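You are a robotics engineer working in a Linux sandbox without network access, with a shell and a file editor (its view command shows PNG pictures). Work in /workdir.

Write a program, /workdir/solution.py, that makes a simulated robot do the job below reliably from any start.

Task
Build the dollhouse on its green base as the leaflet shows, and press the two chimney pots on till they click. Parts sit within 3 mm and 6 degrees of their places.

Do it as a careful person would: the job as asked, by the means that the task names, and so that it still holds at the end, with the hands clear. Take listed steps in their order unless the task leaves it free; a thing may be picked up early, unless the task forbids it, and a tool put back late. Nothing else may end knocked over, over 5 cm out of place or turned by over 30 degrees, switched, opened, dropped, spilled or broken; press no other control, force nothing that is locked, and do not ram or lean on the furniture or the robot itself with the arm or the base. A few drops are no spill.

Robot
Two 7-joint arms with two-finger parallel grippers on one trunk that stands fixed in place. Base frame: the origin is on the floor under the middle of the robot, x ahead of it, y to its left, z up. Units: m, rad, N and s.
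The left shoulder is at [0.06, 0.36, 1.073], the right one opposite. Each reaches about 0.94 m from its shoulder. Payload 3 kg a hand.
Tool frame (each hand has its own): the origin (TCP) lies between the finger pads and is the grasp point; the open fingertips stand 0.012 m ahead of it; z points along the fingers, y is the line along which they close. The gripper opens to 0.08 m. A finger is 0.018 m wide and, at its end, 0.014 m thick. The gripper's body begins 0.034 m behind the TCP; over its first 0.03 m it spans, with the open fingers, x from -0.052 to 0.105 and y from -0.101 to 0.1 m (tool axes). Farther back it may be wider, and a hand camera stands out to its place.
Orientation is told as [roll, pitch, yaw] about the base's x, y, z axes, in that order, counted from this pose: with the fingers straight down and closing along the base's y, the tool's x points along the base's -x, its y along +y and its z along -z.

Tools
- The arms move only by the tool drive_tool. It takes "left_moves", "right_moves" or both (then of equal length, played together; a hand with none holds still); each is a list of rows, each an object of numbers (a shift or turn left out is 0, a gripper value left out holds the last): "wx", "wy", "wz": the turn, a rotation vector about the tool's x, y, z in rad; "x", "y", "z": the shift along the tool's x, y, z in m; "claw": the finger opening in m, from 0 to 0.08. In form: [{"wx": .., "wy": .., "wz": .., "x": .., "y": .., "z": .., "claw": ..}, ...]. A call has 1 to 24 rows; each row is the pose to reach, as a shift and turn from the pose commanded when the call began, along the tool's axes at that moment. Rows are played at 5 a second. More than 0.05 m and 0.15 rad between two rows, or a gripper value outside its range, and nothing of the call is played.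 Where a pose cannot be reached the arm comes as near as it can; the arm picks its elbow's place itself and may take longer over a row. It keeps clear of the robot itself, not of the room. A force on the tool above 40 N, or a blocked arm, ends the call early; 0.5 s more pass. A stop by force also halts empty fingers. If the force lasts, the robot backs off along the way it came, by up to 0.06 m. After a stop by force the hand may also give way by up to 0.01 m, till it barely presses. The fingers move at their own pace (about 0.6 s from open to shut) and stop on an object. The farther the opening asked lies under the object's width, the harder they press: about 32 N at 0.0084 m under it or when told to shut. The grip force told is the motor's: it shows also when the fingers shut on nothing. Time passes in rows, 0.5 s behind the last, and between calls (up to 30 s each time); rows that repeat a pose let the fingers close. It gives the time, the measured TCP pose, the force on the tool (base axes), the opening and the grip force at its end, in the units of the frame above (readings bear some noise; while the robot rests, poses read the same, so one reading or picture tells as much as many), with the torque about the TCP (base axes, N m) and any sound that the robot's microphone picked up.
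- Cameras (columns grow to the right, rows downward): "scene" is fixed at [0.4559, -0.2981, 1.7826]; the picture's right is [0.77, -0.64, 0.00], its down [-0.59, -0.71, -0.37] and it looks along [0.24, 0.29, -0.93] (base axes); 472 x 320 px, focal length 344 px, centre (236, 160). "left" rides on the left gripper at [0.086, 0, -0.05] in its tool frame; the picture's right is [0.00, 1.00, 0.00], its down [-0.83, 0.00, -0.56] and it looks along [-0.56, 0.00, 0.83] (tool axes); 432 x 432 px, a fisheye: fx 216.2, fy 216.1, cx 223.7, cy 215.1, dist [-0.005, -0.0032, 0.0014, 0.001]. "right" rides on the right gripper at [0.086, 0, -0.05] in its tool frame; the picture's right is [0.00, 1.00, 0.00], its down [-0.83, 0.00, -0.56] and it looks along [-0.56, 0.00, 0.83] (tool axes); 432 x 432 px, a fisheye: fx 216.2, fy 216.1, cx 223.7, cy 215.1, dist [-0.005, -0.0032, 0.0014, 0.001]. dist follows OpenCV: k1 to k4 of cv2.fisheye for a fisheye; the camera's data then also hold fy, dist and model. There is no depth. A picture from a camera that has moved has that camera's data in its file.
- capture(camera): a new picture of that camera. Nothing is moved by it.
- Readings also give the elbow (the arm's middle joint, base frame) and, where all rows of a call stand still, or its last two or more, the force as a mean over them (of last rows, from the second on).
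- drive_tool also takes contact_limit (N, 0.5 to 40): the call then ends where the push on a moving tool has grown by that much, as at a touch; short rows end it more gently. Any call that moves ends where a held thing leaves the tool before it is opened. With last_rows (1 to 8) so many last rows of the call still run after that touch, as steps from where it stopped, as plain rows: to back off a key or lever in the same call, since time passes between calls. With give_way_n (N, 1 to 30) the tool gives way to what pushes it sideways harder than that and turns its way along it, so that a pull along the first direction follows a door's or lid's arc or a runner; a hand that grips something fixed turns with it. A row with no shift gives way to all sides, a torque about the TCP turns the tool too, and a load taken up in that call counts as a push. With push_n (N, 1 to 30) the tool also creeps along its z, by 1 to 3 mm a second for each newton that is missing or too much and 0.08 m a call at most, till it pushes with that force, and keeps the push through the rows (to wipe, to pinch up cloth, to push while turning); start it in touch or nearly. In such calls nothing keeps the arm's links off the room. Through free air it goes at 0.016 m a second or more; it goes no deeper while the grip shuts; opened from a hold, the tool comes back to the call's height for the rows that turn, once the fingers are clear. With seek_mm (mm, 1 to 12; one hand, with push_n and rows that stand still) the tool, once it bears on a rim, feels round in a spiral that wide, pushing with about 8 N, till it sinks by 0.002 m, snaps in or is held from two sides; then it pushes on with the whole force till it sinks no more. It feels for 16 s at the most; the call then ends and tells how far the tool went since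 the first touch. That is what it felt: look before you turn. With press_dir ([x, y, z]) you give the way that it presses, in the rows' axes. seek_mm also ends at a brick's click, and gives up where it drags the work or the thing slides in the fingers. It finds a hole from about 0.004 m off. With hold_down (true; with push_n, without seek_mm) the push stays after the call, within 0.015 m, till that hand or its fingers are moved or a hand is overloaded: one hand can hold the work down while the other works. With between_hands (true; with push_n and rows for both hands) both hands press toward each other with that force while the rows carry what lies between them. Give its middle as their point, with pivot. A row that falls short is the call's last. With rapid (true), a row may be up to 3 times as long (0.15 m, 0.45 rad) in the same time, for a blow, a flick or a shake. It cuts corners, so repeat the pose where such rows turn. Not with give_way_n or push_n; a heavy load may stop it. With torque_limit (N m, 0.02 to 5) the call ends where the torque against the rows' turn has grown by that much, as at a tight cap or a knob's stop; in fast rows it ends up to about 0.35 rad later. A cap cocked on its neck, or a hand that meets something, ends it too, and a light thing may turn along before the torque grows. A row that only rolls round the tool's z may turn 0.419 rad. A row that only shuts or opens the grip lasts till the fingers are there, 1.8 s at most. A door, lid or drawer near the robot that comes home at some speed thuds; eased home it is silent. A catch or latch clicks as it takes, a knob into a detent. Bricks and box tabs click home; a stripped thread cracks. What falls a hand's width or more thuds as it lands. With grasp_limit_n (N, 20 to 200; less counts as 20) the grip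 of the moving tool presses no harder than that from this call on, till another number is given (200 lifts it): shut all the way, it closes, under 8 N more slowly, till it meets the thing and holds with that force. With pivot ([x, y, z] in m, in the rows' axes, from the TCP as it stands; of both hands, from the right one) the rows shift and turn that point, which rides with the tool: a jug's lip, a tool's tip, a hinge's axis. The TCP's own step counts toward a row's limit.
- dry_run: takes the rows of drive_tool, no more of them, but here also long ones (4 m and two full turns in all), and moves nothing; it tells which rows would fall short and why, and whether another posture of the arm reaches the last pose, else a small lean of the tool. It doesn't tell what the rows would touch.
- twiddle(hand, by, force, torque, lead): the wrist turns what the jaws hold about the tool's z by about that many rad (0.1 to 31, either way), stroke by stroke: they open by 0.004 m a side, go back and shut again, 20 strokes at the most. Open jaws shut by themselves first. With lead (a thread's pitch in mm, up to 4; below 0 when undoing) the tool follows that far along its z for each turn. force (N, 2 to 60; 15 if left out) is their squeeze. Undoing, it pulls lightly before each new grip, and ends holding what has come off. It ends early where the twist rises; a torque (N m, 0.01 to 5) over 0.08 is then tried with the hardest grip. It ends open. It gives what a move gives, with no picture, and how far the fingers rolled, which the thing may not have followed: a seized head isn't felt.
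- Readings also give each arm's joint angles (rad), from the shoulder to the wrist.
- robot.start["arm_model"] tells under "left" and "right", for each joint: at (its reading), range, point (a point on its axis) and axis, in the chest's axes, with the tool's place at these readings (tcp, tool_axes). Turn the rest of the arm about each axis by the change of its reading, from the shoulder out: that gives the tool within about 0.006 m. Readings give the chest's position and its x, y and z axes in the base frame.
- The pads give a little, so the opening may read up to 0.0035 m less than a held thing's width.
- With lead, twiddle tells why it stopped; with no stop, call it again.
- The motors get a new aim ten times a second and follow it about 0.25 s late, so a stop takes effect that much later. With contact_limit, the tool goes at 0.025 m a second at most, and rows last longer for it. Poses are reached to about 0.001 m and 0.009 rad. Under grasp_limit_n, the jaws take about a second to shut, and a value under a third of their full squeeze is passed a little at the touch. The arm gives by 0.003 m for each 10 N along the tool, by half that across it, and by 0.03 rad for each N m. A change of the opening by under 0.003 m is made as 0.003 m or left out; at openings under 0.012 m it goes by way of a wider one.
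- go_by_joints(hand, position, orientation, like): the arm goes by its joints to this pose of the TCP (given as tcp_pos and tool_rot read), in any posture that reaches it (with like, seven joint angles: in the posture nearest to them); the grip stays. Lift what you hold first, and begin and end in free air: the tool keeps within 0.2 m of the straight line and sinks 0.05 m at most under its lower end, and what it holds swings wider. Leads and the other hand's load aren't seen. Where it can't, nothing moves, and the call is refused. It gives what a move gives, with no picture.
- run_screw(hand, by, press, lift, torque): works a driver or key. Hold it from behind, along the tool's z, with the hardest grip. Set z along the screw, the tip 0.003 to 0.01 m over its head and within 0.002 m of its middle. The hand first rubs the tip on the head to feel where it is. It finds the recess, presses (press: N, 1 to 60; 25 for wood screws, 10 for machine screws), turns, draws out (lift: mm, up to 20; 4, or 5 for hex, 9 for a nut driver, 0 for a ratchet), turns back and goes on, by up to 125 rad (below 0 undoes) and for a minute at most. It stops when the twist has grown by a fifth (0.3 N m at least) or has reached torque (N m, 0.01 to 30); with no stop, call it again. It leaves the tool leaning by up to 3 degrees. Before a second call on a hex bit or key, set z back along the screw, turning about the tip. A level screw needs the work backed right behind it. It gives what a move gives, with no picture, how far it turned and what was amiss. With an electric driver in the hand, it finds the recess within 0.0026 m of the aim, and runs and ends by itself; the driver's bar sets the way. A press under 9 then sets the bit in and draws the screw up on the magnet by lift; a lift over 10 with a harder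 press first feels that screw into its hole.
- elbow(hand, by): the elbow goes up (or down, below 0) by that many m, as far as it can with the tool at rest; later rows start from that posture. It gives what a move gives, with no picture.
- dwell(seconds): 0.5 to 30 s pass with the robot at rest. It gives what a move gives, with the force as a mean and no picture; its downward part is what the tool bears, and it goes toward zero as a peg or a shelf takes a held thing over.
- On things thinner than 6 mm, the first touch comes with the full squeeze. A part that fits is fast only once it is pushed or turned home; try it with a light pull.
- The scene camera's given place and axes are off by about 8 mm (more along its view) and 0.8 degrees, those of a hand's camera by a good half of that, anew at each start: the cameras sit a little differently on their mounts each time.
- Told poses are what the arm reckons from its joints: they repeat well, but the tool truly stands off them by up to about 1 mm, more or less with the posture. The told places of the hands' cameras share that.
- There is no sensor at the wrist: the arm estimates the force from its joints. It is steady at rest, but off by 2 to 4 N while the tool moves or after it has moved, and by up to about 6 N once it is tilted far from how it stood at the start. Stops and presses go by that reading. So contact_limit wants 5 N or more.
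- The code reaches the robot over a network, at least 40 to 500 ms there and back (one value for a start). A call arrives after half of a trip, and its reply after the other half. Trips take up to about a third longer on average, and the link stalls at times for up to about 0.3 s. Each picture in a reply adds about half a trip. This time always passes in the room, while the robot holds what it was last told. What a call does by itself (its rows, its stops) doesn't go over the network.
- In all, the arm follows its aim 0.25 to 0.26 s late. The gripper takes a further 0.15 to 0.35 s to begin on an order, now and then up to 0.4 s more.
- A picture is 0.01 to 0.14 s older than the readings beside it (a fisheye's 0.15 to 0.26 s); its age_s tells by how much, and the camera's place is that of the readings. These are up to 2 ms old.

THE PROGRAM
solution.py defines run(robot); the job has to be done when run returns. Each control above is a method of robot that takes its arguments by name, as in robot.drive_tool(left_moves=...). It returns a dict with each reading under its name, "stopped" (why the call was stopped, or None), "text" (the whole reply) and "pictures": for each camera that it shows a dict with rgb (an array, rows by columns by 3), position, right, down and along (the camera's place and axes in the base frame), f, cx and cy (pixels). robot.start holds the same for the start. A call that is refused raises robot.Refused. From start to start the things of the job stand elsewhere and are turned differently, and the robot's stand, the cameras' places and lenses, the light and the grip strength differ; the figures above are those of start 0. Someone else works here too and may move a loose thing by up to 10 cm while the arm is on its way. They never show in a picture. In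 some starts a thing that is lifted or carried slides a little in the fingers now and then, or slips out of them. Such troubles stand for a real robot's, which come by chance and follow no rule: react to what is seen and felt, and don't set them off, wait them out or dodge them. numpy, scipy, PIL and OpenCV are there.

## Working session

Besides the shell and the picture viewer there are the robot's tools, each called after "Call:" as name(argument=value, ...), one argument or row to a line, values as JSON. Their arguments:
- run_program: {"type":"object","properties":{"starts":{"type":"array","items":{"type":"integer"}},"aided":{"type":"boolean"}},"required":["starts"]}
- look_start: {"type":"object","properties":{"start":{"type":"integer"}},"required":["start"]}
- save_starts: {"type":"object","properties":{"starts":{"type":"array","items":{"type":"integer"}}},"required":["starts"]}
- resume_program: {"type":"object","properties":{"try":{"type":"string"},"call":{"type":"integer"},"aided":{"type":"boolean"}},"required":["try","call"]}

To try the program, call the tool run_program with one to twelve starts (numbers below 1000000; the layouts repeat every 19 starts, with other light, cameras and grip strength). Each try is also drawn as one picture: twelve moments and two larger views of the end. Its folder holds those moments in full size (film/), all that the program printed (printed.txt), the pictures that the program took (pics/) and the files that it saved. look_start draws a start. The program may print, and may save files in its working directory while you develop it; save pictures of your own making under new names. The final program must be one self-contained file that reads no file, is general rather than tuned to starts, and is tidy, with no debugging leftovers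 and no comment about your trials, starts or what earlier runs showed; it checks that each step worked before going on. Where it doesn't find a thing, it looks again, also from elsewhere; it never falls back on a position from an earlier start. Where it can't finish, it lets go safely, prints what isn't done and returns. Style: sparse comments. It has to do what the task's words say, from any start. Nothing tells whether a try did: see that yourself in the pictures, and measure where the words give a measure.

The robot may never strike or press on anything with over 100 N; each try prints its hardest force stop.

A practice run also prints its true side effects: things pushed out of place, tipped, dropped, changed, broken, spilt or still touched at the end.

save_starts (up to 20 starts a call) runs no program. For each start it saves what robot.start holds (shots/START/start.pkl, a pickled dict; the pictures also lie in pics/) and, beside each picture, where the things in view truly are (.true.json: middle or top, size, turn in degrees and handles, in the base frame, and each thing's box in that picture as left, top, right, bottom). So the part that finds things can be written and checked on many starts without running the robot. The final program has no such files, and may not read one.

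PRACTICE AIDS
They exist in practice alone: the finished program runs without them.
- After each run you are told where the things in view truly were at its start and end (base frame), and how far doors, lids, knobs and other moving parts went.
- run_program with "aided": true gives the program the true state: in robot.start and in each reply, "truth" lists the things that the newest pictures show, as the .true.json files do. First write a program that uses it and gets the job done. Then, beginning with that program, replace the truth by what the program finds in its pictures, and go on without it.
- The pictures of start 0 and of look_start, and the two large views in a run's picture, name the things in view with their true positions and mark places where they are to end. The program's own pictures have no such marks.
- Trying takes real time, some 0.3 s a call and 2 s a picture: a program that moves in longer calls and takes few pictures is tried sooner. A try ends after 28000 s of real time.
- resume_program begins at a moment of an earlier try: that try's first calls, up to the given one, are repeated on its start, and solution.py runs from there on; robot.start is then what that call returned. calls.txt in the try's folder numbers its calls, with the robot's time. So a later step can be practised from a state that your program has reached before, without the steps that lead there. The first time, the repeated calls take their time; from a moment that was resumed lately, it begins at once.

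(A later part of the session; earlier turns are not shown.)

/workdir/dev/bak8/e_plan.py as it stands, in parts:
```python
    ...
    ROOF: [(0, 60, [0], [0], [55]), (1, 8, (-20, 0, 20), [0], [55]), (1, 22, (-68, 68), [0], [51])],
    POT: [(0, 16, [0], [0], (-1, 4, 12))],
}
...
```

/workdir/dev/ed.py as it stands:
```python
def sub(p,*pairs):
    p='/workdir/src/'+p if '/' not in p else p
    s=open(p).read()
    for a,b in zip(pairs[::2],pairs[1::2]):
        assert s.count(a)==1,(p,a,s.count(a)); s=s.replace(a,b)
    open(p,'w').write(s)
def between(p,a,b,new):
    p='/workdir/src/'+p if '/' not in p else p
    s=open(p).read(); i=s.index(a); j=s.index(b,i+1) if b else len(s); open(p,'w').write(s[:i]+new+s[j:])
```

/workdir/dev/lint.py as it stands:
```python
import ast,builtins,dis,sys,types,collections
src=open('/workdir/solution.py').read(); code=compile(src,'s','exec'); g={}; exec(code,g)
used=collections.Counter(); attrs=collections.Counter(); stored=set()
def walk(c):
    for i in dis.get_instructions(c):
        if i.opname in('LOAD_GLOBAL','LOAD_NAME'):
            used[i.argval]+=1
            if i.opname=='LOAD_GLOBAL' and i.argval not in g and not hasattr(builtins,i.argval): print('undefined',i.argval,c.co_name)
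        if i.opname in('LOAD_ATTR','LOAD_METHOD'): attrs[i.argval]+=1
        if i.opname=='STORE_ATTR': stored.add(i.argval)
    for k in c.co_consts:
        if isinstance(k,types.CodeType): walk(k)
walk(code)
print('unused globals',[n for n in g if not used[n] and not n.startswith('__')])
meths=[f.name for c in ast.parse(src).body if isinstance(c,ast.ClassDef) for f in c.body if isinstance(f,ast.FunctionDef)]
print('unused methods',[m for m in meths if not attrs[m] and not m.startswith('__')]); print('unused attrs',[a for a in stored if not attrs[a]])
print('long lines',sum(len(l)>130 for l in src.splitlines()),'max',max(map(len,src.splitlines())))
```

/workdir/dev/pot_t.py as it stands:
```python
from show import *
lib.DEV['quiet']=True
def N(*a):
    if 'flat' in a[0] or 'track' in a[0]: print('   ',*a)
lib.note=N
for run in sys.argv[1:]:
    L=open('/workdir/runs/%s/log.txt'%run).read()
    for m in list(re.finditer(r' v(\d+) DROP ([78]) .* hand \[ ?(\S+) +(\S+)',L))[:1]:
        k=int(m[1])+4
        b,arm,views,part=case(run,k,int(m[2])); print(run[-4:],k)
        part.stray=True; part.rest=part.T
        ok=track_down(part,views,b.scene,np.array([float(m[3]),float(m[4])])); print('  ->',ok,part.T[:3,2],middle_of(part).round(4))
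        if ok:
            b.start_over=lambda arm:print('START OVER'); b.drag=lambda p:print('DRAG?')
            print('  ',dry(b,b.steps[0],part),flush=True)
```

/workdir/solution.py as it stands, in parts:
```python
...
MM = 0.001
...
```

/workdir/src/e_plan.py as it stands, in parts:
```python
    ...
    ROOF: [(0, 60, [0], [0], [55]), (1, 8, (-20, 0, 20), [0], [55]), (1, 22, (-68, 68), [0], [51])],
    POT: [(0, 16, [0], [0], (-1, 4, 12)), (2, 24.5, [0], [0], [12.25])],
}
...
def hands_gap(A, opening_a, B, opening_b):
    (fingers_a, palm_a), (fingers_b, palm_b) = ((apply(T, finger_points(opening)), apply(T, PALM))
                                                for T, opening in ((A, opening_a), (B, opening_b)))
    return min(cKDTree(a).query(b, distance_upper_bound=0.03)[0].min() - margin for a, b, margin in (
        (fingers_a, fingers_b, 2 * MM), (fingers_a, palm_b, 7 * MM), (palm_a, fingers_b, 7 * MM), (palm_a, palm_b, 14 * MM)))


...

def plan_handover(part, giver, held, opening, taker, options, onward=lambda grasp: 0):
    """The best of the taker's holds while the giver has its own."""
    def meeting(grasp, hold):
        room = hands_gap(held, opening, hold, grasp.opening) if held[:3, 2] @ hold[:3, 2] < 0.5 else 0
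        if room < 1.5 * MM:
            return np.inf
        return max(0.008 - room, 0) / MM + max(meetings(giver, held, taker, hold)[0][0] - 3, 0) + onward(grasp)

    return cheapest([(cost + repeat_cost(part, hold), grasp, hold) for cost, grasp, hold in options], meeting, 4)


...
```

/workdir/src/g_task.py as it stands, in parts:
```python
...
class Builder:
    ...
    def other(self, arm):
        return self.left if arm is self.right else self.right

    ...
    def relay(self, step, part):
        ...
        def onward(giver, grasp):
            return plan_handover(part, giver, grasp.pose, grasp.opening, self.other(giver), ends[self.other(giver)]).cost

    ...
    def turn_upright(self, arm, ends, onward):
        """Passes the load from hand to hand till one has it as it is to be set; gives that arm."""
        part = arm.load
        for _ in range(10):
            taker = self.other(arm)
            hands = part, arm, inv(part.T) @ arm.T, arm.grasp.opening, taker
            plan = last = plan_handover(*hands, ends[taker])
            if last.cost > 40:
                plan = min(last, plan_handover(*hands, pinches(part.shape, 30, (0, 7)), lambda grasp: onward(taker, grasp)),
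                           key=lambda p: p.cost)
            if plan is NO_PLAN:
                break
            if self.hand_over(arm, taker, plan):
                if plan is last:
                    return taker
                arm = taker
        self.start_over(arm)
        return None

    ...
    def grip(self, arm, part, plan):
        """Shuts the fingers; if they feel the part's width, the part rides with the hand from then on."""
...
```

Call:
run_program(
  starts=[1200,1201,1202,1203,1204,1205,1206,1207,1208,1209,1210,1211],
)

```text
start 1200: the program ran to its end; ended at 1071 s after 427 calls; force stops 0; side effects: none; picture: runs/036_start1200/film.png
truly, at the start (base frame, m): house base middle [0.804, -0.037, 0.729], turned -91.0 degrees; staircase middle [0.837, -0.437, 0.764], turned -90.0 degrees; door wall middle [0.845, 0.289, 0.769], turned -90.0 degrees; toy door middle [0.782, 0.391, 0.756], turned -90.0 degrees; toy window middle [0.782, 0.323, 0.746], turned -90.0 degrees; side wall middle [0.629, 0.335, 0.769], turned 12.0 degrees; inner wall middle [0.637, 0.298, 0.769], turned 12.0 degrees; side wall middle [0.645, 0.26, 0.769], turned 12.0 degrees; house floor middle [0.618, -0.015, 0.742], turned -97.0 degrees; window wall middle [0.895, 0.289, 0.769], turned -90.0 degrees; toy window middle [0.782, 0.255, 0.746], turned -90.0 degrees; toy window middle [0.782, 0.187, 0.746], turned -90.0 degrees; side wall middle [0.653, 0.223, 0.769], turned 12.0 degrees; inner wall middle [0.661, 0.186, 0.769], turned 12.0 degrees; side wall middle [0.67, 0.149, 0.769], turned 12.0 degrees; house floor middle [0.823, -0.272, 0.742], turned -89.0 degrees
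truly, at the end (base frame, m): house base middle [0.748, 0.019, 0.729], turned -98.0 degrees; staircase middle [0.743, -0.007, 0.768], turned -97.0 degrees; door wall middle [0.795, 0.013, 0.773], turned -98.0 degrees; side wall middle [0.757, 0.111, 0.852], turned -8.0 degrees; inner wall middle [0.744, 0.02, 0.852], turned -8.0 degrees; side wall middle [0.732, -0.07, 0.852], turned -7.0 degrees; house floor middle [0.749, 0.02, 0.812], turned -98.0 degrees; window wall middle [0.794, 0.014, 0.852], turned -98.0 degrees; side wall middle [0.757, 0.11, 0.773], turned -8.0 degrees; inner wall middle [0.745, 0.02, 0.773], turned -7.0 degrees; side wall middle [0.733, -0.07, 0.773], turned -7.0 degrees; house floor middle [0.749, 0.02, 0.891], turned -98.0 degrees; house roof middle [0.745, 0.02, 0.925], turned -98.0 degrees; chimney pot middle [0.736, -0.047, 0.966], turned -71.0 degrees; chimney pot middle [0.754, 0.088, 0.966], turned 89.0 degrees; board rest middle [0.642, -0.261, 0.729], turned -98.0 degrees
The dollhouse is built and both pots have clicked.

start 1201: the program ran to its end; ended at 926 s after 437 calls; force stops 0; side effects: none; picture: runs/036_start1201/film.png
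truly, at the start (base frame, m): house base middle [0.84, -0.014, 0.729], turned -93.0 degrees; staircase middle [0.946, -0.457, 0.764], turned -126.0 degrees; door wall middle [0.845, 0.294, 0.769], turned -72.0 degrees; toy door middle [0.755, 0.372, 0.756], turned -72.0 degrees; toy window middle [0.775, 0.307, 0.746], turned -72.0 degrees; side wall middle [0.642, 0.393, 0.769], turned -3.0 degrees; inner wall middle [0.64, 0.355, 0.769], turned -3.0 degrees; side wall middle [0.638, 0.317, 0.769], turned -3.0 degrees; house floor middle [0.646, 0.021, 0.742], turned -94.0 degrees; window wall middle [0.893, 0.309, 0.769], turned -72.0 degrees; toy window middle [0.796, 0.243, 0.746], turned -72.0 degrees; toy window middle [0.816, 0.178, 0.746], turned -72.0 degrees; side wall middle [0.636, 0.28, 0.769], turned -3.0 degrees; inner wall middle [0.635, 0.242, 0.769], turned -3.0 degrees; side wall middle [0.633, 0.204, 0.769], turned -3.0 degrees; house floor middle [0.833, -0.258, 0.742], turned -92.0 degrees
truly, at the end (base frame, m): house base middle [0.774, 0.02, 0.729], turned -97.0 degrees; staircase middle [0.769, -0.006, 0.768], turned -96.0 degrees; door wall middle [0.82, 0.015, 0.773], turned -97.0 degrees; side wall middle [0.781, 0.111, 0.852], turned -6.0 degrees; inner wall middle [0.771, 0.021, 0.852], turned -7.0 degrees; side wall middle [0.76, -0.07, 0.852], turned -6.0 degrees; house floor middle [0.775, 0.02, 0.812], turned -97.0 degrees; side wall middle [0.781, 0.111, 0.773], turned -6.0 degrees; inner wall middle [0.771, 0.021, 0.773], turned -6.0 degrees; side wall middle [0.76, -0.07, 0.773], turned -6.0 degrees; house floor middle [0.775, 0.02, 0.891], turned -97.0 degrees; house roof middle [0.77, 0.021, 0.925], turned -97.0 degrees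; chimney pot middle [0.762, -0.047, 0.966], turned -45.0 degrees; chimney pot middle [0.778, 0.088, 0.966], turned 23.0 degrees; wall holder middle [0.637, 0.296, 0.727], turned -93.0 degrees; board rest middle [0.649, -0.242, 0.729], turned -98.0 degrees
The dollhouse is built and both pots have clicked.

start 1202: the program ran to its end; ended at 879 s after 417 calls; force stops 0; side effects: none; picture: runs/036_start1202/film.png
truly, at the start (base frame, m): house base middle [0.809, 0.001, 0.729], turned -93.0 degrees; staircase middle [0.839, -0.427, 0.764], turned -81.0 degrees; door wall middle [0.878, 0.273, 0.769], turned -92.0 degrees; toy door middle [0.818, 0.377, 0.756], turned -92.0 degrees; toy window middle [0.816, 0.309, 0.746], turned -92.0 degrees; side wall middle [0.695, 0.373, 0.769], turned -16.0 degrees; inner wall middle [0.684, 0.337, 0.769], turned -16.0 degrees; side wall middle [0.674, 0.3, 0.769], turned -16.0 degrees; house floor middle [0.647, -0.026, 0.742], turned -80.0 degrees; window wall middle [0.928, 0.272, 0.769], turned -92.0 degrees; toy window middle [0.814, 0.241, 0.746], turned -92.0 degrees; toy window middle [0.812, 0.173, 0.746], turned -92.0 degrees; side wall middle [0.663, 0.264, 0.769], turned -16.0 degrees; inner wall middle [0.653, 0.227, 0.769], turned -16.0 degrees; side wall middle [0.642, 0.191, 0.769], turned -16.0 degrees; house floor middle [0.829, -0.264, 0.742], turned -98.0 degrees
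truly, at the end (base frame, m): house base middle [0.789, 0.018, 0.729], turned -95.0 degrees; staircase middle [0.786, -0.008, 0.768], turned -94.0 degrees; door wall middle [0.836, 0.015, 0.773], turned -95.0 degrees; side wall middle [0.793, 0.11, 0.852], turned -5.0 degrees; inner wall middle [0.785, 0.019, 0.852], turned -5.0 degrees; side wall middle [0.778, -0.072, 0.852], turned -5.0 degrees; house floor middle [0.789, 0.019, 0.812], turned -95.0 degrees; side wall middle [0.793, 0.109, 0.773], turned -4.0 degrees; inner wall middle [0.786, 0.019, 0.773], turned -4.0 degrees; side wall middle [0.778, -0.072, 0.773], turned -4.0 degrees; house roof middle [0.785, 0.019, 0.925], turned -95.0 degrees; chimney pot middle [0.779, -0.048, 0.966], turned 91.0 degrees; chimney pot middle [0.79, 0.087, 0.966], turned 67.0 degrees; board rest middle [0.666, -0.275, 0.729], turned -97.0 degrees; wall holder middle [0.668, 0.279, 0.727], turned -106.0 degrees; pram body middle [0.659, -0.653, 0.745], turned -90.0 degrees
The dollhouse is built and both pots have clicked.

start 1203: the program ran to its end; ended at 808 s after 400 calls; force stops 0; side effects: none; picture: runs/036_start1203/film.png
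truly, at the start (base frame, m): house base middle [0.828, -0.022, 0.729], turned -96.0 degrees; staircase middle [0.845, -0.43, 0.764], turned -98.0 degrees; door wall middle [0.839, 0.283, 0.769], turned -96.0 degrees; toy door middle [0.787, 0.391, 0.756], turned -96.0 degrees; toy window middle [0.78, 0.324, 0.746], turned -96.0 degrees; side wall middle [0.636, 0.367, 0.769], turned 1.0 degrees; inner wall middle [0.636, 0.329, 0.769], turned 1.0 degrees; side wall middle [0.636, 0.291, 0.769], turned 1.0 degrees; house floor middle [0.645, -0.002, 0.742], turned -100.0 degrees; window wall middle [0.889, 0.279, 0.769], turned -96.0 degrees; toy window middle [0.773, 0.256, 0.746], turned -96.0 degrees; toy window middle [0.767, 0.188, 0.746], turned -96.0 degrees; side wall middle [0.637, 0.253, 0.769], turned 1.0 degrees; inner wall middle [0.637, 0.215, 0.769], turned 1.0 degrees; side wall middle [0.638, 0.177, 0.769], turned 1.0 degrees; house floor middle [0.826, -0.273, 0.742], turned -90.0 degrees
truly, at the end (base frame, m): house base middle [0.78, 0.027, 0.729], turned -100.0 degrees; staircase middle [0.773, 0.001, 0.768], turned -99.0 degrees; door wall middle [0.826, 0.019, 0.773], turned -100.0 degrees; side wall middle [0.793, 0.117, 0.852], turned -10.0 degrees; inner wall middle [0.776, 0.028, 0.852], turned -10.0 degrees; side wall middle [0.76, -0.061, 0.852], turned -10.0 degrees; house floor middle [0.78, 0.027, 0.812], turned -100.0 degrees; window wall middle [0.826, 0.019, 0.852], turned -100.0 degrees; side wall middle [0.793, 0.117, 0.773], turned -10.0 degrees; inner wall middle [0.776, 0.028, 0.773], turned -10.0 degrees; side wall middle [0.76, -0.062, 0.773], turned -10.0 degrees; house floor middle [0.78, 0.027, 0.891], turned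 -101.0 degrees; house roof middle [0.776, 0.028, 0.925], turned -101.0 degrees; chimney pot middle [0.763, -0.038, 0.966], turned 102.0 degrees; chimney pot middle [0.788, 0.095, 0.966], turned 89.0 degrees; wall holder middle [0.636, 0.273, 0.727], turned -90.0 degrees
The dollhouse is built and both pots have clicked.

start 1204: the program ran to its end; ended at 836 s after 403 calls; force stops 0; side effects: none; picture: runs/036_start1204/film.png
truly, at the start (base frame, m): house base middle [0.814, -0.003, 0.729], turned -99.0 degrees; staircase middle [0.855, -0.4, 0.764], turned -89.0 degrees; door wall middle [0.849, 0.293, 0.769], turned -89.0 degrees; toy door middle [0.784, 0.394, 0.756], turned -89.0 degrees; toy window middle [0.786, 0.326, 0.746], turned -89.0 degrees; side wall middle [0.624, 0.407, 0.769], turned 16.0 degrees; inner wall middle [0.634, 0.37, 0.769], turned 16.0 degrees; side wall middle [0.645, 0.334, 0.769], turned 16.0 degrees; house floor middle [0.63, 0.041, 0.742], turned -89.0 degrees; window wall middle [0.899, 0.294, 0.769], turned -89.0 degrees; toy window middle [0.787, 0.258, 0.746], turned -89.0 degrees; toy window middle [0.788, 0.19, 0.746], turned -89.0 degrees; side wall middle [0.655, 0.297, 0.769], turned 16.0 degrees; inner wall middle [0.666, 0.261, 0.769], turned 16.0 degrees; side wall middle [0.676, 0.224, 0.769], turned 16.0 degrees; house floor middle [0.813, -0.239, 0.742], turned -90.0 degrees
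truly, at the end (base frame, m): house base middle [0.771, 0.029, 0.729], turned -100.0 degrees; staircase middle [0.765, 0.002, 0.768], turned -99.0 degrees; door wall middle [0.818, 0.021, 0.773], turned -100.0 degrees; side wall middle [0.784, 0.119, 0.852], turned -9.0 degrees; inner wall middle [0.769, 0.029, 0.852], turned -9.0 degrees; side wall middle [0.754, -0.06, 0.852], turned -9.0 degrees; house floor middle [0.773, 0.029, 0.813], turned -99.0 degrees; window wall middle [0.819, 0.021, 0.852], turned -100.0 degrees; side wall middle [0.784, 0.119, 0.773], turned -9.0 degrees; inner wall middle [0.769, 0.029, 0.773], turned -9.0 degrees; side wall middle [0.754, -0.061, 0.773], turned -9.0 degrees; house floor middle [0.773, 0.029, 0.892], turned -100.0 degrees; house roof middle [0.77, 0.029, 0.925], turned -100.0 degrees; chimney pot middle [0.758, -0.038, 0.966], turned -65.0 degrees; chimney pot middle [0.781, 0.096, 0.966], turned 47.0 degrees; wall holder middle [0.651, 0.314, 0.727], turned -74.0 degrees
The dollhouse is built and both pots have clicked.

start 1205: the program ran to its end; ended at 904 s after 407 calls; force stops 0; side effects: none; picture: runs/036_start1205/film.png
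truly, at the start (base frame, m): house base middle [0.812, -0.003, 0.729], turned -93.0 degrees; staircase middle [0.84, -0.41, 0.764], turned -99.0 degrees; door wall middle [0.839, 0.31, 0.769], turned -89.0 degrees; toy door middle [0.775, 0.412, 0.756], turned -89.0 degrees; toy window middle [0.776, 0.344, 0.746], turned -89.0 degrees; side wall middle [0.626, 0.346, 0.769], turned -1.0 degrees; inner wall middle [0.625, 0.308, 0.769], turned -1.0 degrees; side wall middle [0.625, 0.27, 0.769], turned -1.0 degrees; house floor middle [0.652, 0.003, 0.742], turned -81.0 degrees; window wall middle [0.889, 0.311, 0.769], turned -89.0 degrees; toy window middle [0.777, 0.276, 0.746], turned -89.0 degrees; toy window middle [0.778, 0.208, 0.746], turned -89.0 degrees; side wall middle [0.624, 0.232, 0.769], turned -1.0 degrees; inner wall middle [0.624, 0.194, 0.769], turned -1.0 degrees; side wall middle [0.623, 0.156, 0.769], turned -1.0 degrees; house floor middle [0.83, -0.259, 0.742], turned -95.0 degrees
truly, at the end (base frame, m): house base middle [0.778, 0.05, 0.729], turned -85.0 degrees; staircase middle [0.778, 0.023, 0.768], turned -84.0 degrees; door wall middle [0.825, 0.054, 0.773], turned -86.0 degrees; side wall middle [0.769, 0.141, 0.852], turned 4.0 degrees; inner wall middle [0.775, 0.05, 0.852], turned 4.0 degrees; side wall middle [0.782, -0.041, 0.852], turned 5.0 degrees; house floor middle [0.779, 0.05, 0.812], turned -86.0 degrees; side wall middle [0.768, 0.14, 0.773], turned 5.0 degrees; inner wall middle [0.775, 0.05, 0.773], turned 5.0 degrees; side wall middle [0.782, -0.041, 0.773], turned 4.0 degrees; house roof middle [0.775, 0.05, 0.925], turned -86.0 degrees; chimney pot middle [0.78, -0.018, 0.966], turned 55.0 degrees;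 chimney pot middle [0.771, 0.117, 0.966], turned 17.0 degrees; wall holder middle [0.625, 0.25, 0.727], turned -91.0 degrees; board rest middle [0.669, -0.277, 0.729], turned -95.0 degrees; pram body middle [0.659, -0.653, 0.745], turned -90.0 degrees
The dollhouse is built and both pots have clicked.

start 1206: the program ran to its end; ended at 888 s after 403 calls; force stops 0; side effects: none; picture: runs/036_start1206/film.png
truly, at the start (base frame, m): house base middle [0.849, -0.018, 0.729], turned -92.0 degrees; staircase middle [0.883, -0.455, 0.764], turned -66.0 degrees; door wall middle [0.838, 0.287, 0.769], turned -101.0 degrees; toy door middle [0.796, 0.4, 0.756], turned -101.0 degrees; toy window middle [0.783, 0.333, 0.746], turned -101.0 degrees; side wall middle [0.64, 0.429, 0.769], turned -4.0 degrees; inner wall middle [0.637, 0.391, 0.769], turned -4.0 degrees; side wall middle [0.634, 0.353, 0.769], turned -4.0 degrees; house floor middle [0.628, 0.042, 0.742], turned -79.0 degrees; window wall middle [0.887, 0.277, 0.769], turned -101.0 degrees; toy window middle [0.769, 0.266, 0.746], turned -101.0 degrees; toy window middle [0.756, 0.199, 0.746], turned -101.0 degrees; side wall middle [0.631, 0.315, 0.769], turned -4.0 degrees; inner wall middle [0.628, 0.277, 0.769], turned -4.0 degrees; side wall middle [0.625, 0.24, 0.769], turned -4.0 degrees; house floor middle [0.832, -0.25, 0.742], turned -89.0 degrees
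truly, at the end (base frame, m): house base middle [0.776, 0.03, 0.729], turned -95.0 degrees; staircase middle [0.772, 0.003, 0.768], turned -94.0 degrees; door wall middle [0.822, 0.026, 0.773], turned -95.0 degrees; side wall middle [0.78, 0.12, 0.852], turned -5.0 degrees; inner wall middle [0.772, 0.03, 0.852], turned -5.0 degrees; side wall middle [0.764, -0.061, 0.852], turned -4.0 degrees; house floor middle [0.776, 0.03, 0.812], turned -95.0 degrees; window wall middle [0.822, 0.026, 0.852], turned -95.0 degrees; side wall middle [0.78, 0.121, 0.773], turned -5.0 degrees; inner wall middle [0.772, 0.03, 0.773], turned -5.0 degrees; side wall middle [0.765, -0.061, 0.773], turned -5.0 degrees; house floor middle [0.776, 0.03, 0.891], turned -95.0 degrees; house roof middle [0.772, 0.031, 0.925], turned -95.0 degrees; chimney pot middle [0.778, 0.098, 0.966], turned 38.0 degrees; chimney pot middle [0.766, -0.037, 0.966], turned -86.0 degrees; wall holder middle [0.632, 0.331, 0.727], turned -95.0 degrees
The dollhouse is built and both pots have clicked.

start 1207: the program ran to its end; ended at 874 s after 405 calls; force stops 0; side effects: none; picture: runs/036_start1207/film.png
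truly, at the start (base frame, m): house base middle [0.819, -0.011, 0.729], turned -80.0 degrees; staircase middle [0.857, -0.408, 0.764], turned -77.0 degrees; door wall middle [0.832, 0.278, 0.769], turned -87.0 degrees; toy door middle [0.763, 0.376, 0.756], turned -87.0 degrees; toy window middle [0.767, 0.308, 0.746], turned -87.0 degrees; side wall middle [0.621, 0.404, 0.769], turned 0.0 degrees; inner wall middle [0.621, 0.366, 0.769], turned 0.0 degrees; side wall middle [0.621, 0.328, 0.769], turned 0.0 degrees; house floor middle [0.624, -0.034, 0.742], turned -96.0 degrees; window wall middle [0.882, 0.281, 0.769], turned -87.0 degrees; toy window middle [0.771, 0.24, 0.746], turned -87.0 degrees; toy window middle [0.775, 0.173, 0.746], turned -87.0 degrees; side wall middle [0.62, 0.29, 0.769], turned 0.0 degrees; inner wall middle [0.62, 0.252, 0.769], turned 0.0 degrees; side wall middle [0.62, 0.214, 0.769], turned 0.0 degrees; house floor middle [0.852, -0.248, 0.742], turned -89.0 degrees
truly, at the end (base frame, m): house base middle [0.759, 0.015, 0.729], turned -96.0 degrees; staircase middle [0.754, -0.012, 0.768], turned -96.0 degrees; door wall middle [0.806, 0.01, 0.773], turned -96.0 degrees; side wall middle [0.766, 0.106, 0.852], turned -6.0 degrees; inner wall middle [0.756, 0.016, 0.852], turned -6.0 degrees; side wall middle [0.746, -0.075, 0.852], turned -6.0 degrees; house floor middle [0.76, 0.015, 0.813], turned -96.0 degrees; window wall middle [0.806, 0.011, 0.852], turned -96.0 degrees; side wall middle [0.766, 0.106, 0.773], turned -6.0 degrees; inner wall middle [0.756, 0.016, 0.773], turned -6.0 degrees; side wall middle [0.746, -0.075, 0.773], turned -6.0 degrees; house floor middle [0.761, 0.015, 0.892], turned -96.0 degrees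; house roof middle [0.757, 0.016, 0.925], turned -96.0 degrees; chimney pot middle [0.749, -0.052, 0.966], turned -98.0 degrees; chimney pot middle [0.764, 0.083, 0.966], turned 111.0 degrees; wall holder middle [0.62, 0.305, 0.727], turned -90.0 degrees
The dollhouse is built and both pots have clicked.

start 1208: the program ran to its end; ended at 896 s after 415 calls; force stops 0; side effects: none; picture: runs/036_start1208/film.png
truly, at the start (base frame, m): house base middle [0.839, -0.026, 0.729], turned -81.0 degrees; staircase middle [0.844, -0.451, 0.764], turned -92.0 degrees; door wall middle [0.82, 0.289, 0.769], turned -90.0 degrees; toy door middle [0.758, 0.392, 0.756], turned -90.0 degrees; toy window middle [0.758, 0.324, 0.746], turned -90.0 degrees; side wall middle [0.629, 0.414, 0.769], turned 9.0 degrees; inner wall middle [0.635, 0.376, 0.769], turned 9.0 degrees; side wall middle [0.641, 0.339, 0.769], turned 9.0 degrees; house floor middle [0.65, 0.001, 0.742], turned -96.0 degrees; window wall middle [0.87, 0.289, 0.769], turned -90.0 degrees; toy window middle [0.757, 0.256, 0.746], turned -90.0 degrees; toy window middle [0.757, 0.188, 0.746], turned -90.0 degrees; side wall middle [0.648, 0.301, 0.769], turned 9.0 degrees; inner wall middle [0.654, 0.264, 0.769], turned 9.0 degrees; side wall middle [0.66, 0.226, 0.769], turned 9.0 degrees; house floor middle [0.83, -0.278, 0.742], turned -91.0 degrees
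truly, at the end (base frame, m): house base middle [0.78, 0.027, 0.729], turned -98.0 degrees; staircase middle [0.774, 0.001, 0.768], turned -97.0 degrees; door wall middle [0.826, 0.021, 0.773], turned -98.0 degrees; side wall middle [0.789, 0.118, 0.852], turned -8.0 degrees; inner wall middle [0.776, 0.028, 0.852], turned -8.0 degrees; side wall middle [0.763, -0.062, 0.852], turned -8.0 degrees; house floor middle [0.78, 0.027, 0.812], turned -98.0 degrees; side wall middle [0.789, 0.118, 0.773], turned -8.0 degrees; inner wall middle [0.776, 0.028, 0.773], turned -8.0 degrees; side wall middle [0.763, -0.062, 0.773], turned -8.0 degrees; house roof middle [0.776, 0.028, 0.925], turned -98.0 degrees; chimney pot middle [0.786, 0.095, 0.966], turned 5.0 degrees; chimney pot middle [0.767, -0.039, 0.966], turned -73.0 degrees; wall holder middle [0.645, 0.317, 0.727], turned -81.0 degrees; board rest middle [0.64, -0.255, 0.729], turned -91.0 degrees; pram body middle [0.659, -0.653, 0.745], turned -90.0 degrees
The dollhouse is built and both pots have clicked.

start 1209: the program ran to its end; ended at 1506 s after 602 calls; force stops 0; side effects: none; picture: runs/036_start1209/film.png
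truly, at the start (base frame, m): house base middle [0.835, -0.024, 0.729], turned -92.0 degrees; staircase middle [0.86, -0.435, 0.764], turned -101.0 degrees; door wall middle [0.819, 0.284, 0.769], turned -88.0 degrees; toy door middle [0.752, 0.383, 0.756], turned -88.0 degrees; toy window middle [0.755, 0.315, 0.746], turned -88.0 degrees; side wall middle [0.629, 0.379, 0.769], turned 4.0 degrees; inner wall middle [0.632, 0.341, 0.769], turned 4.0 degrees; side wall middle [0.634, 0.303, 0.769], turned 4.0 degrees; house floor middle [0.663, 0.008, 0.742], turned -91.0 degrees; window wall middle [0.869, 0.285, 0.769], turned -88.0 degrees; toy window middle [0.757, 0.247, 0.746], turned -88.0 degrees; toy window middle [0.759, 0.179, 0.746], turned -88.0 degrees; side wall middle [0.637, 0.265, 0.769], turned 4.0 degrees; inner wall middle [0.64, 0.228, 0.769], turned 4.0 degrees; side wall middle [0.643, 0.19, 0.769], turned 4.0 degrees; house floor middle [0.819, -0.27, 0.742], turned -102.0 degrees
truly, at the end (base frame, m): house base middle [0.789, 0.022, 0.729], turned -93.0 degrees; staircase middle [0.786, -0.005, 0.768], turned -92.0 degrees; door wall middle [0.836, 0.02, 0.773], turned -93.0 degrees; side wall middle [0.79, 0.113, 0.852], turned -3.0 degrees; inner wall middle [0.785, 0.022, 0.852], turned -3.0 degrees; side wall middle [0.781, -0.069, 0.852], turned -2.0 degrees; house floor middle [0.79, 0.022, 0.812], turned -93.0 degrees; side wall middle [0.79, 0.113, 0.773], turned -3.0 degrees; inner wall middle [0.786, 0.022, 0.773], turned -3.0 degrees; side wall middle [0.781, -0.069, 0.773], turned -3.0 degrees; house roof middle [0.785, 0.022, 0.925], turned -93.0 degrees; chimney pot middle [0.788, 0.09, 0.966], turned 18.0 degrees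; chimney pot middle [0.781, -0.046, 0.966], turned 53.0 degrees; wall holder middle [0.636, 0.282, 0.727], turned -86.0 degrees; board rest middle [0.66, -0.28, 0.729], turned -94.0 degrees; pram body middle [0.659, -0.653, 0.745], turned -90.0 degrees
The dollhouse is built and both pots have clicked.

start 1210: the program ran to its end; ended at 960 s after 398 calls; force stops 4, the hardest at 58 N; side effects: none; picture: runs/036_start1210/film.png
truly, at the start (base frame, m): house base middle [0.82, -0.013, 0.729], turned -89.0 degrees; staircase middle [0.847, -0.428, 0.764], turned -94.0 degrees; door wall middle [0.862, 0.289, 0.769], turned -86.0 degrees; toy door middle [0.793, 0.387, 0.756], turned -86.0 degrees; toy window middle [0.797, 0.319, 0.746], turned -86.0 degrees; side wall middle [0.615, 0.368, 0.769], turned 4.0 degrees; inner wall middle [0.618, 0.33, 0.769], turned 4.0 degrees; side wall middle [0.62, 0.292, 0.769], turned 4.0 degrees; house floor middle [0.648, 0.016, 0.742], turned -95.0 degrees; window wall middle [0.912, 0.292, 0.769], turned -86.0 degrees; toy window middle [0.801, 0.251, 0.746], turned -86.0 degrees; toy window middle [0.806, 0.183, 0.746], turned -86.0 degrees; side wall middle [0.622, 0.255, 0.769], turned 4.0 degrees; inner wall middle [0.625, 0.217, 0.769], turned 4.0 degrees; side wall middle [0.627, 0.179, 0.769], turned 4.0 degrees; house floor middle [0.779, -0.273, 0.742], turned -85.0 degrees
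truly, at the end (base frame, m): house base middle [0.773, 0.027, 0.729], turned -96.0 degrees; staircase middle [0.769, 0.001, 0.768], turned -96.0 degrees; door wall middle [0.82, 0.022, 0.773], turned -96.0 degrees; side wall middle [0.78, 0.118, 0.852], turned -6.0 degrees; inner wall middle [0.77, 0.028, 0.852], turned -7.0 degrees; side wall middle [0.76, -0.062, 0.852], turned -6.0 degrees; house floor middle [0.774, 0.028, 0.812], turned -96.0 degrees; side wall middle [0.78, 0.118, 0.773], turned -6.0 degrees; inner wall middle [0.77, 0.028, 0.773], turned -6.0 degrees; side wall middle [0.76, -0.063, 0.773], turned -6.0 degrees; house roof middle [0.77, 0.028, 0.925], turned -97.0 degrees; chimney pot middle [0.705, -0.444, 0.732], turned -77.0 degrees; chimney pot middle [0.65, 0.168, 0.742], turned -50.0 degrees; wall holder middle [0.621, 0.27, 0.727], turned -87.0 degrees; board rest middle [0.631, -0.268, 0.729], turned -93.0 degrees; pram body middle [0.659, -0.653, 0.745], turned -90.0 degrees
Not finished: the right hand met something on its way. Parts still to be set: chimney pot, chimney pot

start 1211: the program ran to its end; ended at 873 s after 442 calls; force stops 0; side effects: none; picture: runs/036_start1211/film.png
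truly, at the start (base frame, m): house base middle [0.835, -0.022, 0.729], turned -81.0 degrees; staircase middle [0.86, -0.437, 0.764], turned -98.0 degrees; door wall middle [0.852, 0.28, 0.769], turned -78.0 degrees; toy door middle [0.769, 0.367, 0.756], turned -78.0 degrees; toy window middle [0.784, 0.3, 0.746], turned -78.0 degrees; side wall middle [0.659, 0.422, 0.769], turned -11.0 degrees; inner wall middle [0.652, 0.384, 0.769], turned -11.0 degrees; side wall middle [0.644, 0.347, 0.769], turned -11.0 degrees; house floor middle [0.644, 0.089, 0.742], turned -93.0 degrees; window wall middle [0.901, 0.291, 0.769], turned -78.0 degrees; toy window middle [0.798, 0.234, 0.746], turned -78.0 degrees; toy window middle [0.812, 0.167, 0.746], turned -78.0 degrees; side wall middle [0.637, 0.31, 0.769], turned -11.0 degrees; inner wall middle [0.629, 0.273, 0.769], turned -11.0 degrees; side wall middle [0.622, 0.236, 0.769], turned -11.0 degrees; house floor middle [0.846, -0.264, 0.742], turned -80.0 degrees
truly, at the end (base frame, m): house base middle [0.771, 0.013, 0.729], turned -104.0 degrees; door wall middle [0.816, 0.002, 0.773], turned -104.0 degrees; side wall middle [0.79, 0.103, 0.852], turned -14.0 degrees; inner wall middle [0.768, 0.014, 0.852], turned -14.0 degrees; side wall middle [0.746, -0.074, 0.852], turned -14.0 degrees; house floor middle [0.772, 0.013, 0.812], turned -104.0 degrees; side wall middle [0.79, 0.102, 0.773], turned -14.0 degrees; inner wall middle [0.768, 0.014, 0.773], turned -14.0 degrees; side wall middle [0.745, -0.075, 0.773], turned -14.0 degrees; house floor middle [0.772, 0.013, 0.891], turned -104.0 degrees; house roof middle [0.768, 0.015, 0.925], turned -104.0 degrees; chimney pot middle [0.752, -0.051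, 0.966], turned 100.0 degrees; chimney pot middle [0.785, 0.081, 0.966], turned 60.0 degrees; wall holder middle [0.64, 0.324, 0.727], turned -102.0 degrees; board rest middle [0.651, -0.261, 0.729], turned -82.0 degrees; pram body middle [0.659, -0.653, 0.745], turned -90.0 degrees
The dollhouse is built and both pots have clicked.
```

```bash
cd /workdir; for s in runs/036_start12*; do echo "== $s"; grep -E 'DROP|LEAN|NUDGE|KNOCK|END|SLID|CANNOT|MISS|DRAG|TOUCH|NOT AL|RECHECK|LAY|found' $s/log.txt | cut -c1-150 | head -12; done
```

```text
== runs/036_start1200
  298 c113 v36 DROP 13 window hand [0.738 0.072 0.805] rest [0.738 0.071 0.76 ]
== runs/036_start1201
  162 c61 v22   found base moved by [ 4. -0.]
  195 c72 v26   RECHECK 0.61 [0.2 0.4 -0.7|9 1 9]
  877 c417 v133   RECHECK 0.76 [0.3 -0.2 0.6|-2 0 -0]
== runs/036_start1202
  555 c271 v87   RECHECK 0.72 [0.1 -0.2 -0.3|-1 -4 3]
  796 c386 v121   RECHECK 0.78 [0.1 -0.2 0.8|1 -0 0]
  870 c416 v130   RECHECK 0.76 [0.2 -0.2 0.6|1 -4 0]
== runs/036_start1203
  752 c378 v119   RECHECK 0.76 [0.3 -0.1 1.0|2 -1 -0]
== runs/036_start1204
== runs/036_start1205
  600 c275 v89   RECHECK 0.73 [-0.0 -0.0 -0.0|4 1 2]
  845 c384 v121   RECHECK 0.78 [0.3 -0.1 0.8|4 -3 0]
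== runs/036_start1206
  580 c264 v83   RECHECK 0.75 [0.2 -0.2 0.0|-1 -5 4]
  814 c371 v114   MISS False [0.5 0.5 -0.1|-3 5 -0]
  840 c382 v118   found chimney pot moved by [-87.  10.]
== runs/036_start1207
  285 c125 v42 see base 0.73/263 [0.1 0.2 0.3|2 -0 -1] held 0.41/77 [0.1 0.8 2.3|4 -10 3] SLID 0.70/80 [-2.5 0.6 19.8|3 -1 1]
  329 c148 v50 see base 0.71/359 [0.0 0.0 0.1|0 0 0] held 0.34/89 [-0.9 1.0 -0.1|2 -5 5] SLID 0.68/83 [-10.8 0.4 17.2|-2 -6 4]
== runs/036_start1208
  166 c63 v23   found base moved by [3. 0.]
  198 c74 v27   RECHECK 0.72 [0.2 0.1 -0.7|5 -1 15]
  848 c395 v125   RECHECK 0.78 [0.2 -0.2 0.5|-1 1 -0]
== runs/036_start1209
  164 c66 v22 DROP 10 door wall hand [0.822 0.278 0.85 ] rest [0.82  0.283 0.767]
  275 c103 v34 DROP 12 door hand [0.818 0.142 0.907] rest [0.753 0.382 0.754]
  420 c152 v49 DROP 13 window hand [0.773 0.069 0.851] rest [0.76  0.178 0.744]
  591 c197 v61 see window 0.53/150 [0.0 0.0 0.0|2 -1 -2] held 0.46/168 [0.3 0.8 -1.9|-1 -0 0] SLID 0.53/147 [-1.8 0.9 0.3|1 -8 -0] groove 2 0.34
  600 c199 v62 see window 0.67/78 [-0.0 0.0 -0.0|1 1 4] held 0.60/82 [0.5 -0.0 -0.8|-0 -1 0] SLID 0.66/78 [1.5 0.1 -5.4|-0 -9 1] groove 0 0.02
  847 c312 v97 DROP 2 floor hand [ 0.626 -0.018  0.855] rest [0.663 0.009 0.742]
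 1389 c552 v171   RECHECK 0.73 [0.4 -0.2 0.7|4 -6 -0]
 1410 c558 v173   MISS False [-0.1 0.2 -0.2|3 3 -3]
 1439 c569 v177   found chimney pot moved by [-40. -83.]
 1498 c596 v186   RECHECK 0.81 [0.2 -0.1 0.9|-0 -5 -0]
== runs/036_start1210
  678 c303 v94 see base 0.72/389 [-0.3 0.2 -0.3|1 -0 -0] held 0.35/83 [-1.1 -0.2 -0.6|-2 -2 -1] SLID 0.69/88 [-2.8 0.0 25.0|5 -11 0]
  811 c358 v109 DROP 7 chimney pot hand [ 0.76  -0.418  0.764] rest [ 0.759 -0.42   0.732]
  936 c388 v119   given held 0.02/21 [1.1 -0.0 -1.4|0 -4 -0] SLID 0.24/6 [18.2 0.0 34.9|0 -264 -0]
  941 c390 v119 END Trouble('the right hand met something on its way')
  941 c390 v119   LAY DOWN [ 0.599 -0.12   0.741] [ 0.71 -0.   -0.71]
== runs/036_start1211
  786 c407 v129   RECHECK 0.75 [0.3 -0.3 0.7|-1 -2 0]
  864 c441 v138   RECHECK 0.78 [0.0 -0.1 1.2|1 -4 0]
```

```bash
cd /workdir; sed -n '/#### step 16/,$p' runs/036_start1210/log.txt | grep -v -E '^ *[0-9]+ c[0-9]+ v[-0-9]+ *$' | cut -c1-200 | head -70
```

```text
  790 c350 v107 #### step 16 cpu 113
  790 c350 v107 == chimney pot right lean 25 cost 1.8
  800 c353 v108 see chimney pot 0.86/22 [-0.1 -0.1 0.2|-0 -0 -0]
  806 c356 v109 see chimney pot 0.80/54 [-0.4 -0.5 0.1|0 -0 0]
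  809 c357 v109   grip 15.5 [0.9 0.1 0.7|-0 -0 3]
  811 c358 v109   STOP stopped in row 5 (right hand): the held thing left the tool [ 0.6 -0.9  0.6]
  811 c358 v109 DROP 7 chimney pot hand [ 0.76  -0.418  0.764] rest [ 0.759 -0.42   0.732]
  838 c368 v113   root chimney pot 0.82/75 [0.1 0.5 0.2|-0 -0 -0]
  838 c368 v113    guess 0.71 [ 0.784 -0.414  0.729] [-0.9 -0.3 -0. ] True
  838 c368 v113    guess 0.68 [ 0.784 -0.413  0.734] [-0.3  0.   0.9] True
  838 c368 v113   track chimney pot 0.78 [ 0.784 -0.413  0.728] up [ 0.09 -0.99  0.07]
  838 c368 v113    flat 0.77 0.78 -0.1 [0.29 0.96 0.  ] [ 0.7836 -0.4136  0.7282]
  838 c368 v113    flat 0.41 0.78 3.9 [ 0. -0.  1.] [ 0.7845 -0.4157  0.7323]
  838 c368 v113    flat 0.46 0.78 3.9 [-0.  0. -1.] [ 0.7839 -0.4158  0.7322]
  838 c368 v113    flat 0.72 0.78 -0.1 [-0.29 -0.96 -0.  ] [ 0.7835 -0.4134  0.7282]
  838 c368 v113    flat 0.33 0.78 -0.1 [ 0.66 -0.75 -0.  ] [ 0.7839 -0.414   0.7282]
  838 c368 v113    flat 0.31 0.78 -0.1 [ 0.98  0.17 -0.  ] [ 0.7842 -0.4107  0.7282]
  838 c368 v113    flat 0.76 0.78 -0.1 [0.34 0.94 0.  ] [ 0.7834 -0.4136  0.7282]
  838 c368 v113    flat 0.76 0.78 -0.1 [0.26 0.96 0.  ] [ 0.7838 -0.4137  0.7282]
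  838 c368 v113    flat 0.36 0.78 -0.1 [-0.56  0.83  0.  ] [ 0.7855 -0.4132  0.7282]
  838 c368 v113    flat 0.32 0.78 -0.1 [-1.   -0.02 -0.  ] [ 0.7847 -0.4117  0.7282]
  838 c368 v113    flat 0.70 0.78 -0.1 [-0.4  -0.92 -0.  ] [ 0.7838 -0.4136  0.7282]
  838 c368 v113   root chimney pot 0.82/75 [0.0 0.0 0.0|0 -0 -0]
  838 c368 v113 == chimney pot right lean 0 cost 28.4 w24 skew [0. 0. 0.]
  874 c370 v114 see chimney pot 0.82/23 [-0.8 -0.0 -0.2|0 3 0]
  880 c373 v115 see chimney pot 0.54/42 [-0.3 -0.1 -0.4|0 33 -0]
  883 c374 v115   grip 23.4 [-0.5 0.3 -0.6|-5 7 -32]
  885 c375 v115   HANDOVER to left cost 16.7 [ 0.     0.    -0.001] [0.   0.87 0.5 ]
  900 c377 v115   dry right every row is in reach
  908 c379 v115   JOINTS right [0.208, 0.234, 0.18, 2.032, 1.695, 1.004, -1.025]
  908 c380 v116 see chimney pot 0.84/24 [-0.8 0.6 -0.5|-0 -1 -0] held 0.79/24 [0.8 0.3 -0.3|-0 8 -0]
  908 c380 v116   dry left every row is in reach
  916 c382 v117 see chimney pot 0.82/29 [0.2 1.0 0.2|-2 5 -0] held 0.83/31 [-1.8 -0.8 -0.6|1 7 -0]
  922 c384 v118 see chimney pot 0.74/35 [0.1 -1.7 1.3|0 -6 0] held 0.70/28 [-2.0 -0.4 -0.8|0 6 1]
  932 c385 v118   grip 17.8 [1.0 1.2 -1.3|2 -4 -6]
  934 c386 v118   TEXT heard: thud
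  936 c387 v118   STOP stopped in row 6 (right hand): the force on the tool passed its limit at 44 N (the readings are from after the stop) (hand on the other arm) [2.1 1.4 0.7]
  936 c387 v118   TEXT stops so far: 1, the hardest at 44 N
  936 c388 v119   given held 0.02/21 [1.1 -0.0 -1.4|0 -4 -0] SLID 0.24/6 [18.2 0.0 34.9|0 -264 -0]
  940 c389 v119   STOP stopped in row 4 (right hand): the force on the tool passed its limit at 53 N (the readings are from after the stop) (hand on the other arm) [-1.2 -0.5  1.6]
  940 c389 v119   TEXT stops so far: 2, the hardest at 53 N
  941 c390 v119   STOP stopped in row 3 (right hand): the force on the tool passed its limit at 58 N (the readings are from after the stop) (hand on the other arm) [ 0.1 -2.7 -8.7]
  941 c390 v119   TEXT stops so far: 3, the hardest at 58 N
  941 c390 v119 END Trouble('the right hand met something on its way')
  941 c390 v119   LAY DOWN [ 0.599 -0.12   0.741] [ 0.71 -0.   -0.71]
  943 c391 v119   STOP stopped in row 3 (left hand): the force on the tool passed its limit at 50 N (the readings are from after the stop) (hand on the other arm) [0.5 0.5 1.3]
  943 c391 v119   TEXT stops so far: 4, the hardest at 58 N
  945 c392 v119   TEXT stops so far: 4, the hardest at 58 N
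  950 c393 v119   TEXT stops so far: 4, the hardest at 58 N
  952 c394 v119   TEXT stops so far: 4, the hardest at 58 N
  958 c395 v119   TEXT stops so far: 4, the hardest at 58 N
  960 c396 v119   TEXT stops so far: 4, the hardest at 58 N
```

```bash
cd /workdir; ls -l --time-style=+%H:%M runs/036_start12*/printed.txt | awk '{print $6,$7}'; cd dev; timeout 60 python rec.py 036_start1210 s2 raw "c(100,100,350,330)" 117 118 119; cd ..; grep -h 'height' runs/036_start12*/log.txt | awk '{h=$5; if (h>5) n++; t++} END {print n" missed of "t" insertions"}'; cat build.py
```

```text
07:00 runs/036_start1200/printed.txt
06:56 runs/036_start1201/printed.txt
06:56 runs/036_start1202/printed.txt
06:54 runs/036_start1203/printed.txt
06:56 runs/036_start1204/printed.txt
06:56 runs/036_start1205/printed.txt
06:56 runs/036_start1206/printed.txt
06:57 runs/036_start1207/printed.txt
06:57 runs/036_start1208/printed.txt
07:10 runs/036_start1209/printed.txt
06:57 runs/036_start1210/printed.txt
06:56 runs/036_start1211/printed.txt
4 missed of 222 insertions
import glob,sys,re
final='final' in sys.argv
out=''
for f in sorted(glob.glob('/workdir/src/*.py')):
    if final and 'z_dev' in f: continue
    out+=''.join(l for l in open(f) if not(final and l.rstrip().endswith('# DEV')))
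for a in sys.argv[1:]:
    if a.endswith('.py'): out+=open(a).read()
    if a.endswith('.st'):
        sys.path.insert(0,'/workdir/dev'); from outset import *; import base64
        st=pickle.load(open(a,'rb')); st['outset']=outset_of(a.split('/rec/')[0]); out+='import base64; RESUME = base64.b64decode(%r)\n'%base64.b64encode(pickle.dumps(st))
open('/workdir/solution.py','w').write(out); compile(out,'s','exec'); print(len(out.splitlines()),'lines')
```

View /workdir/v/a.png

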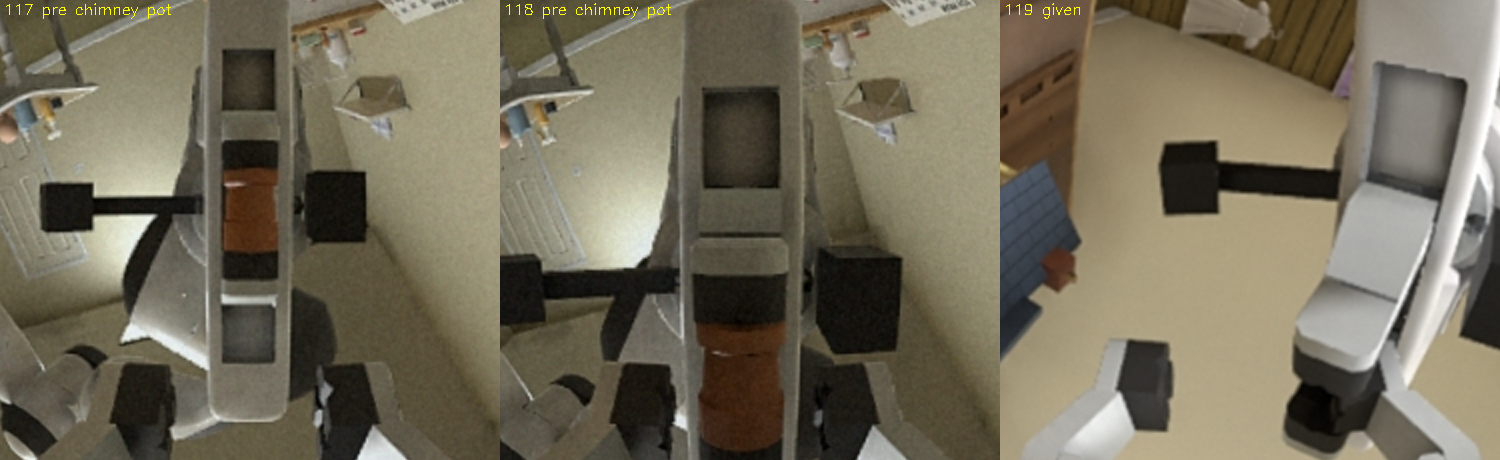

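```bash
cd /workdir/dev; cp -r ../src bak9; python - <<'E'
from ed import *
sub('e_plan.py',"POT: [(0, 16, [0], [0], (-1, 4, 12)), (2, 24.5, [0], [0], [12.25])],","POT: [(0, 16, [0], [0], (-1, 4, 12))],",
"def plan_handover(part, giver, held, opening, taker,","def plan_handover(part, giver, held, grip, taker,",
"""        room = hands_gap(held, opening, hold, grasp.opening) if held[:3, 2] @ hold[:3, 2] < 0.5 else 0
        if room < 1.5 * MM:
""","""        room = hands_gap(held, grip.opening, hold, grasp.opening) if held[:3, 2] @ hold[:3, 2] < 0.5 else 0
        if room < 1.5 * MM or hands_gap(held, grip.width, hold, grasp.width) < 0:
""")
sub('g_task.py',"arm.T, arm.grasp.opening, taker","arm.T, arm.grasp, taker","grasp.pose, grasp.opening, self.other(giver)","grasp.pose, grasp, self.other(giver)")
E
sed -i "s/if 'flat' in a\[0\] or 'track' in a\[0\]/if False/" pot_t.py
(timeout 170 python -u pot_t.py 036_start1210 026_start703 > o1.txt 2>&1 & timeout 170 python -u pot_t.py 029_start907 026_start707 > o2.txt 2>&1; wait); cat o1.txt o2.txt | cut -c1-200
cd ..; python build.py final; timeout 30 python dev/lint.py; awk 'length>130 {print FILENAME":"FNR": "$0}' solution.py
```

```text
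1210 113
  -> True [0.29 0.96 0.  ] [ 0.78 -0.41  0.73]
DRAG?
   FAIL no grasp on the chimney pot is in reach 7s
t703 158
  -> True [ 0.97 -0.25  0.  ] [ 0.73 -0.45  0.73]
   right 11.9 w16 [0. 9. 2.] skew 0.0 > 7.3 w16 [ 0.  0. 26.] 17s
t907 162
  -> True [ 0.98 -0.18  0.  ] [ 0.81 -0.24  0.73]
DRAG?
   FAIL no grasp on the chimney pot is in reach 7s
t707 135
  -> True [-0.98  0.21  0.  ] [ 0.69 -0.4   0.73]
   right 13.3 w16 [0. 9. 2.] skew 0.0 > 9.3 w16 [ 0.  0. 26.] 29s
2171 lines
unused globals ['run']
unused methods []
unused attrs []
long lines 3 max 133
solution.py:1244:     return sorted(((8 * cost + sum(wrist_strain(arm, T @ pose) for arm, pose in hands), T) for cost, T in poses), key=lambda m: m[0])
solution.py:1788:             if best_fit([view], Free(hold, SLID_HOLD), seeds, world, (8, 4, 2, 1.3), [arm.load]) < share + (0.05 if sure else 0.11):
solution.py:2171:         print(f'Not finished: {trouble}. Parts still to be set:', ', '.join(step.parts[0].name for step in builder.steps) or 'none')
```

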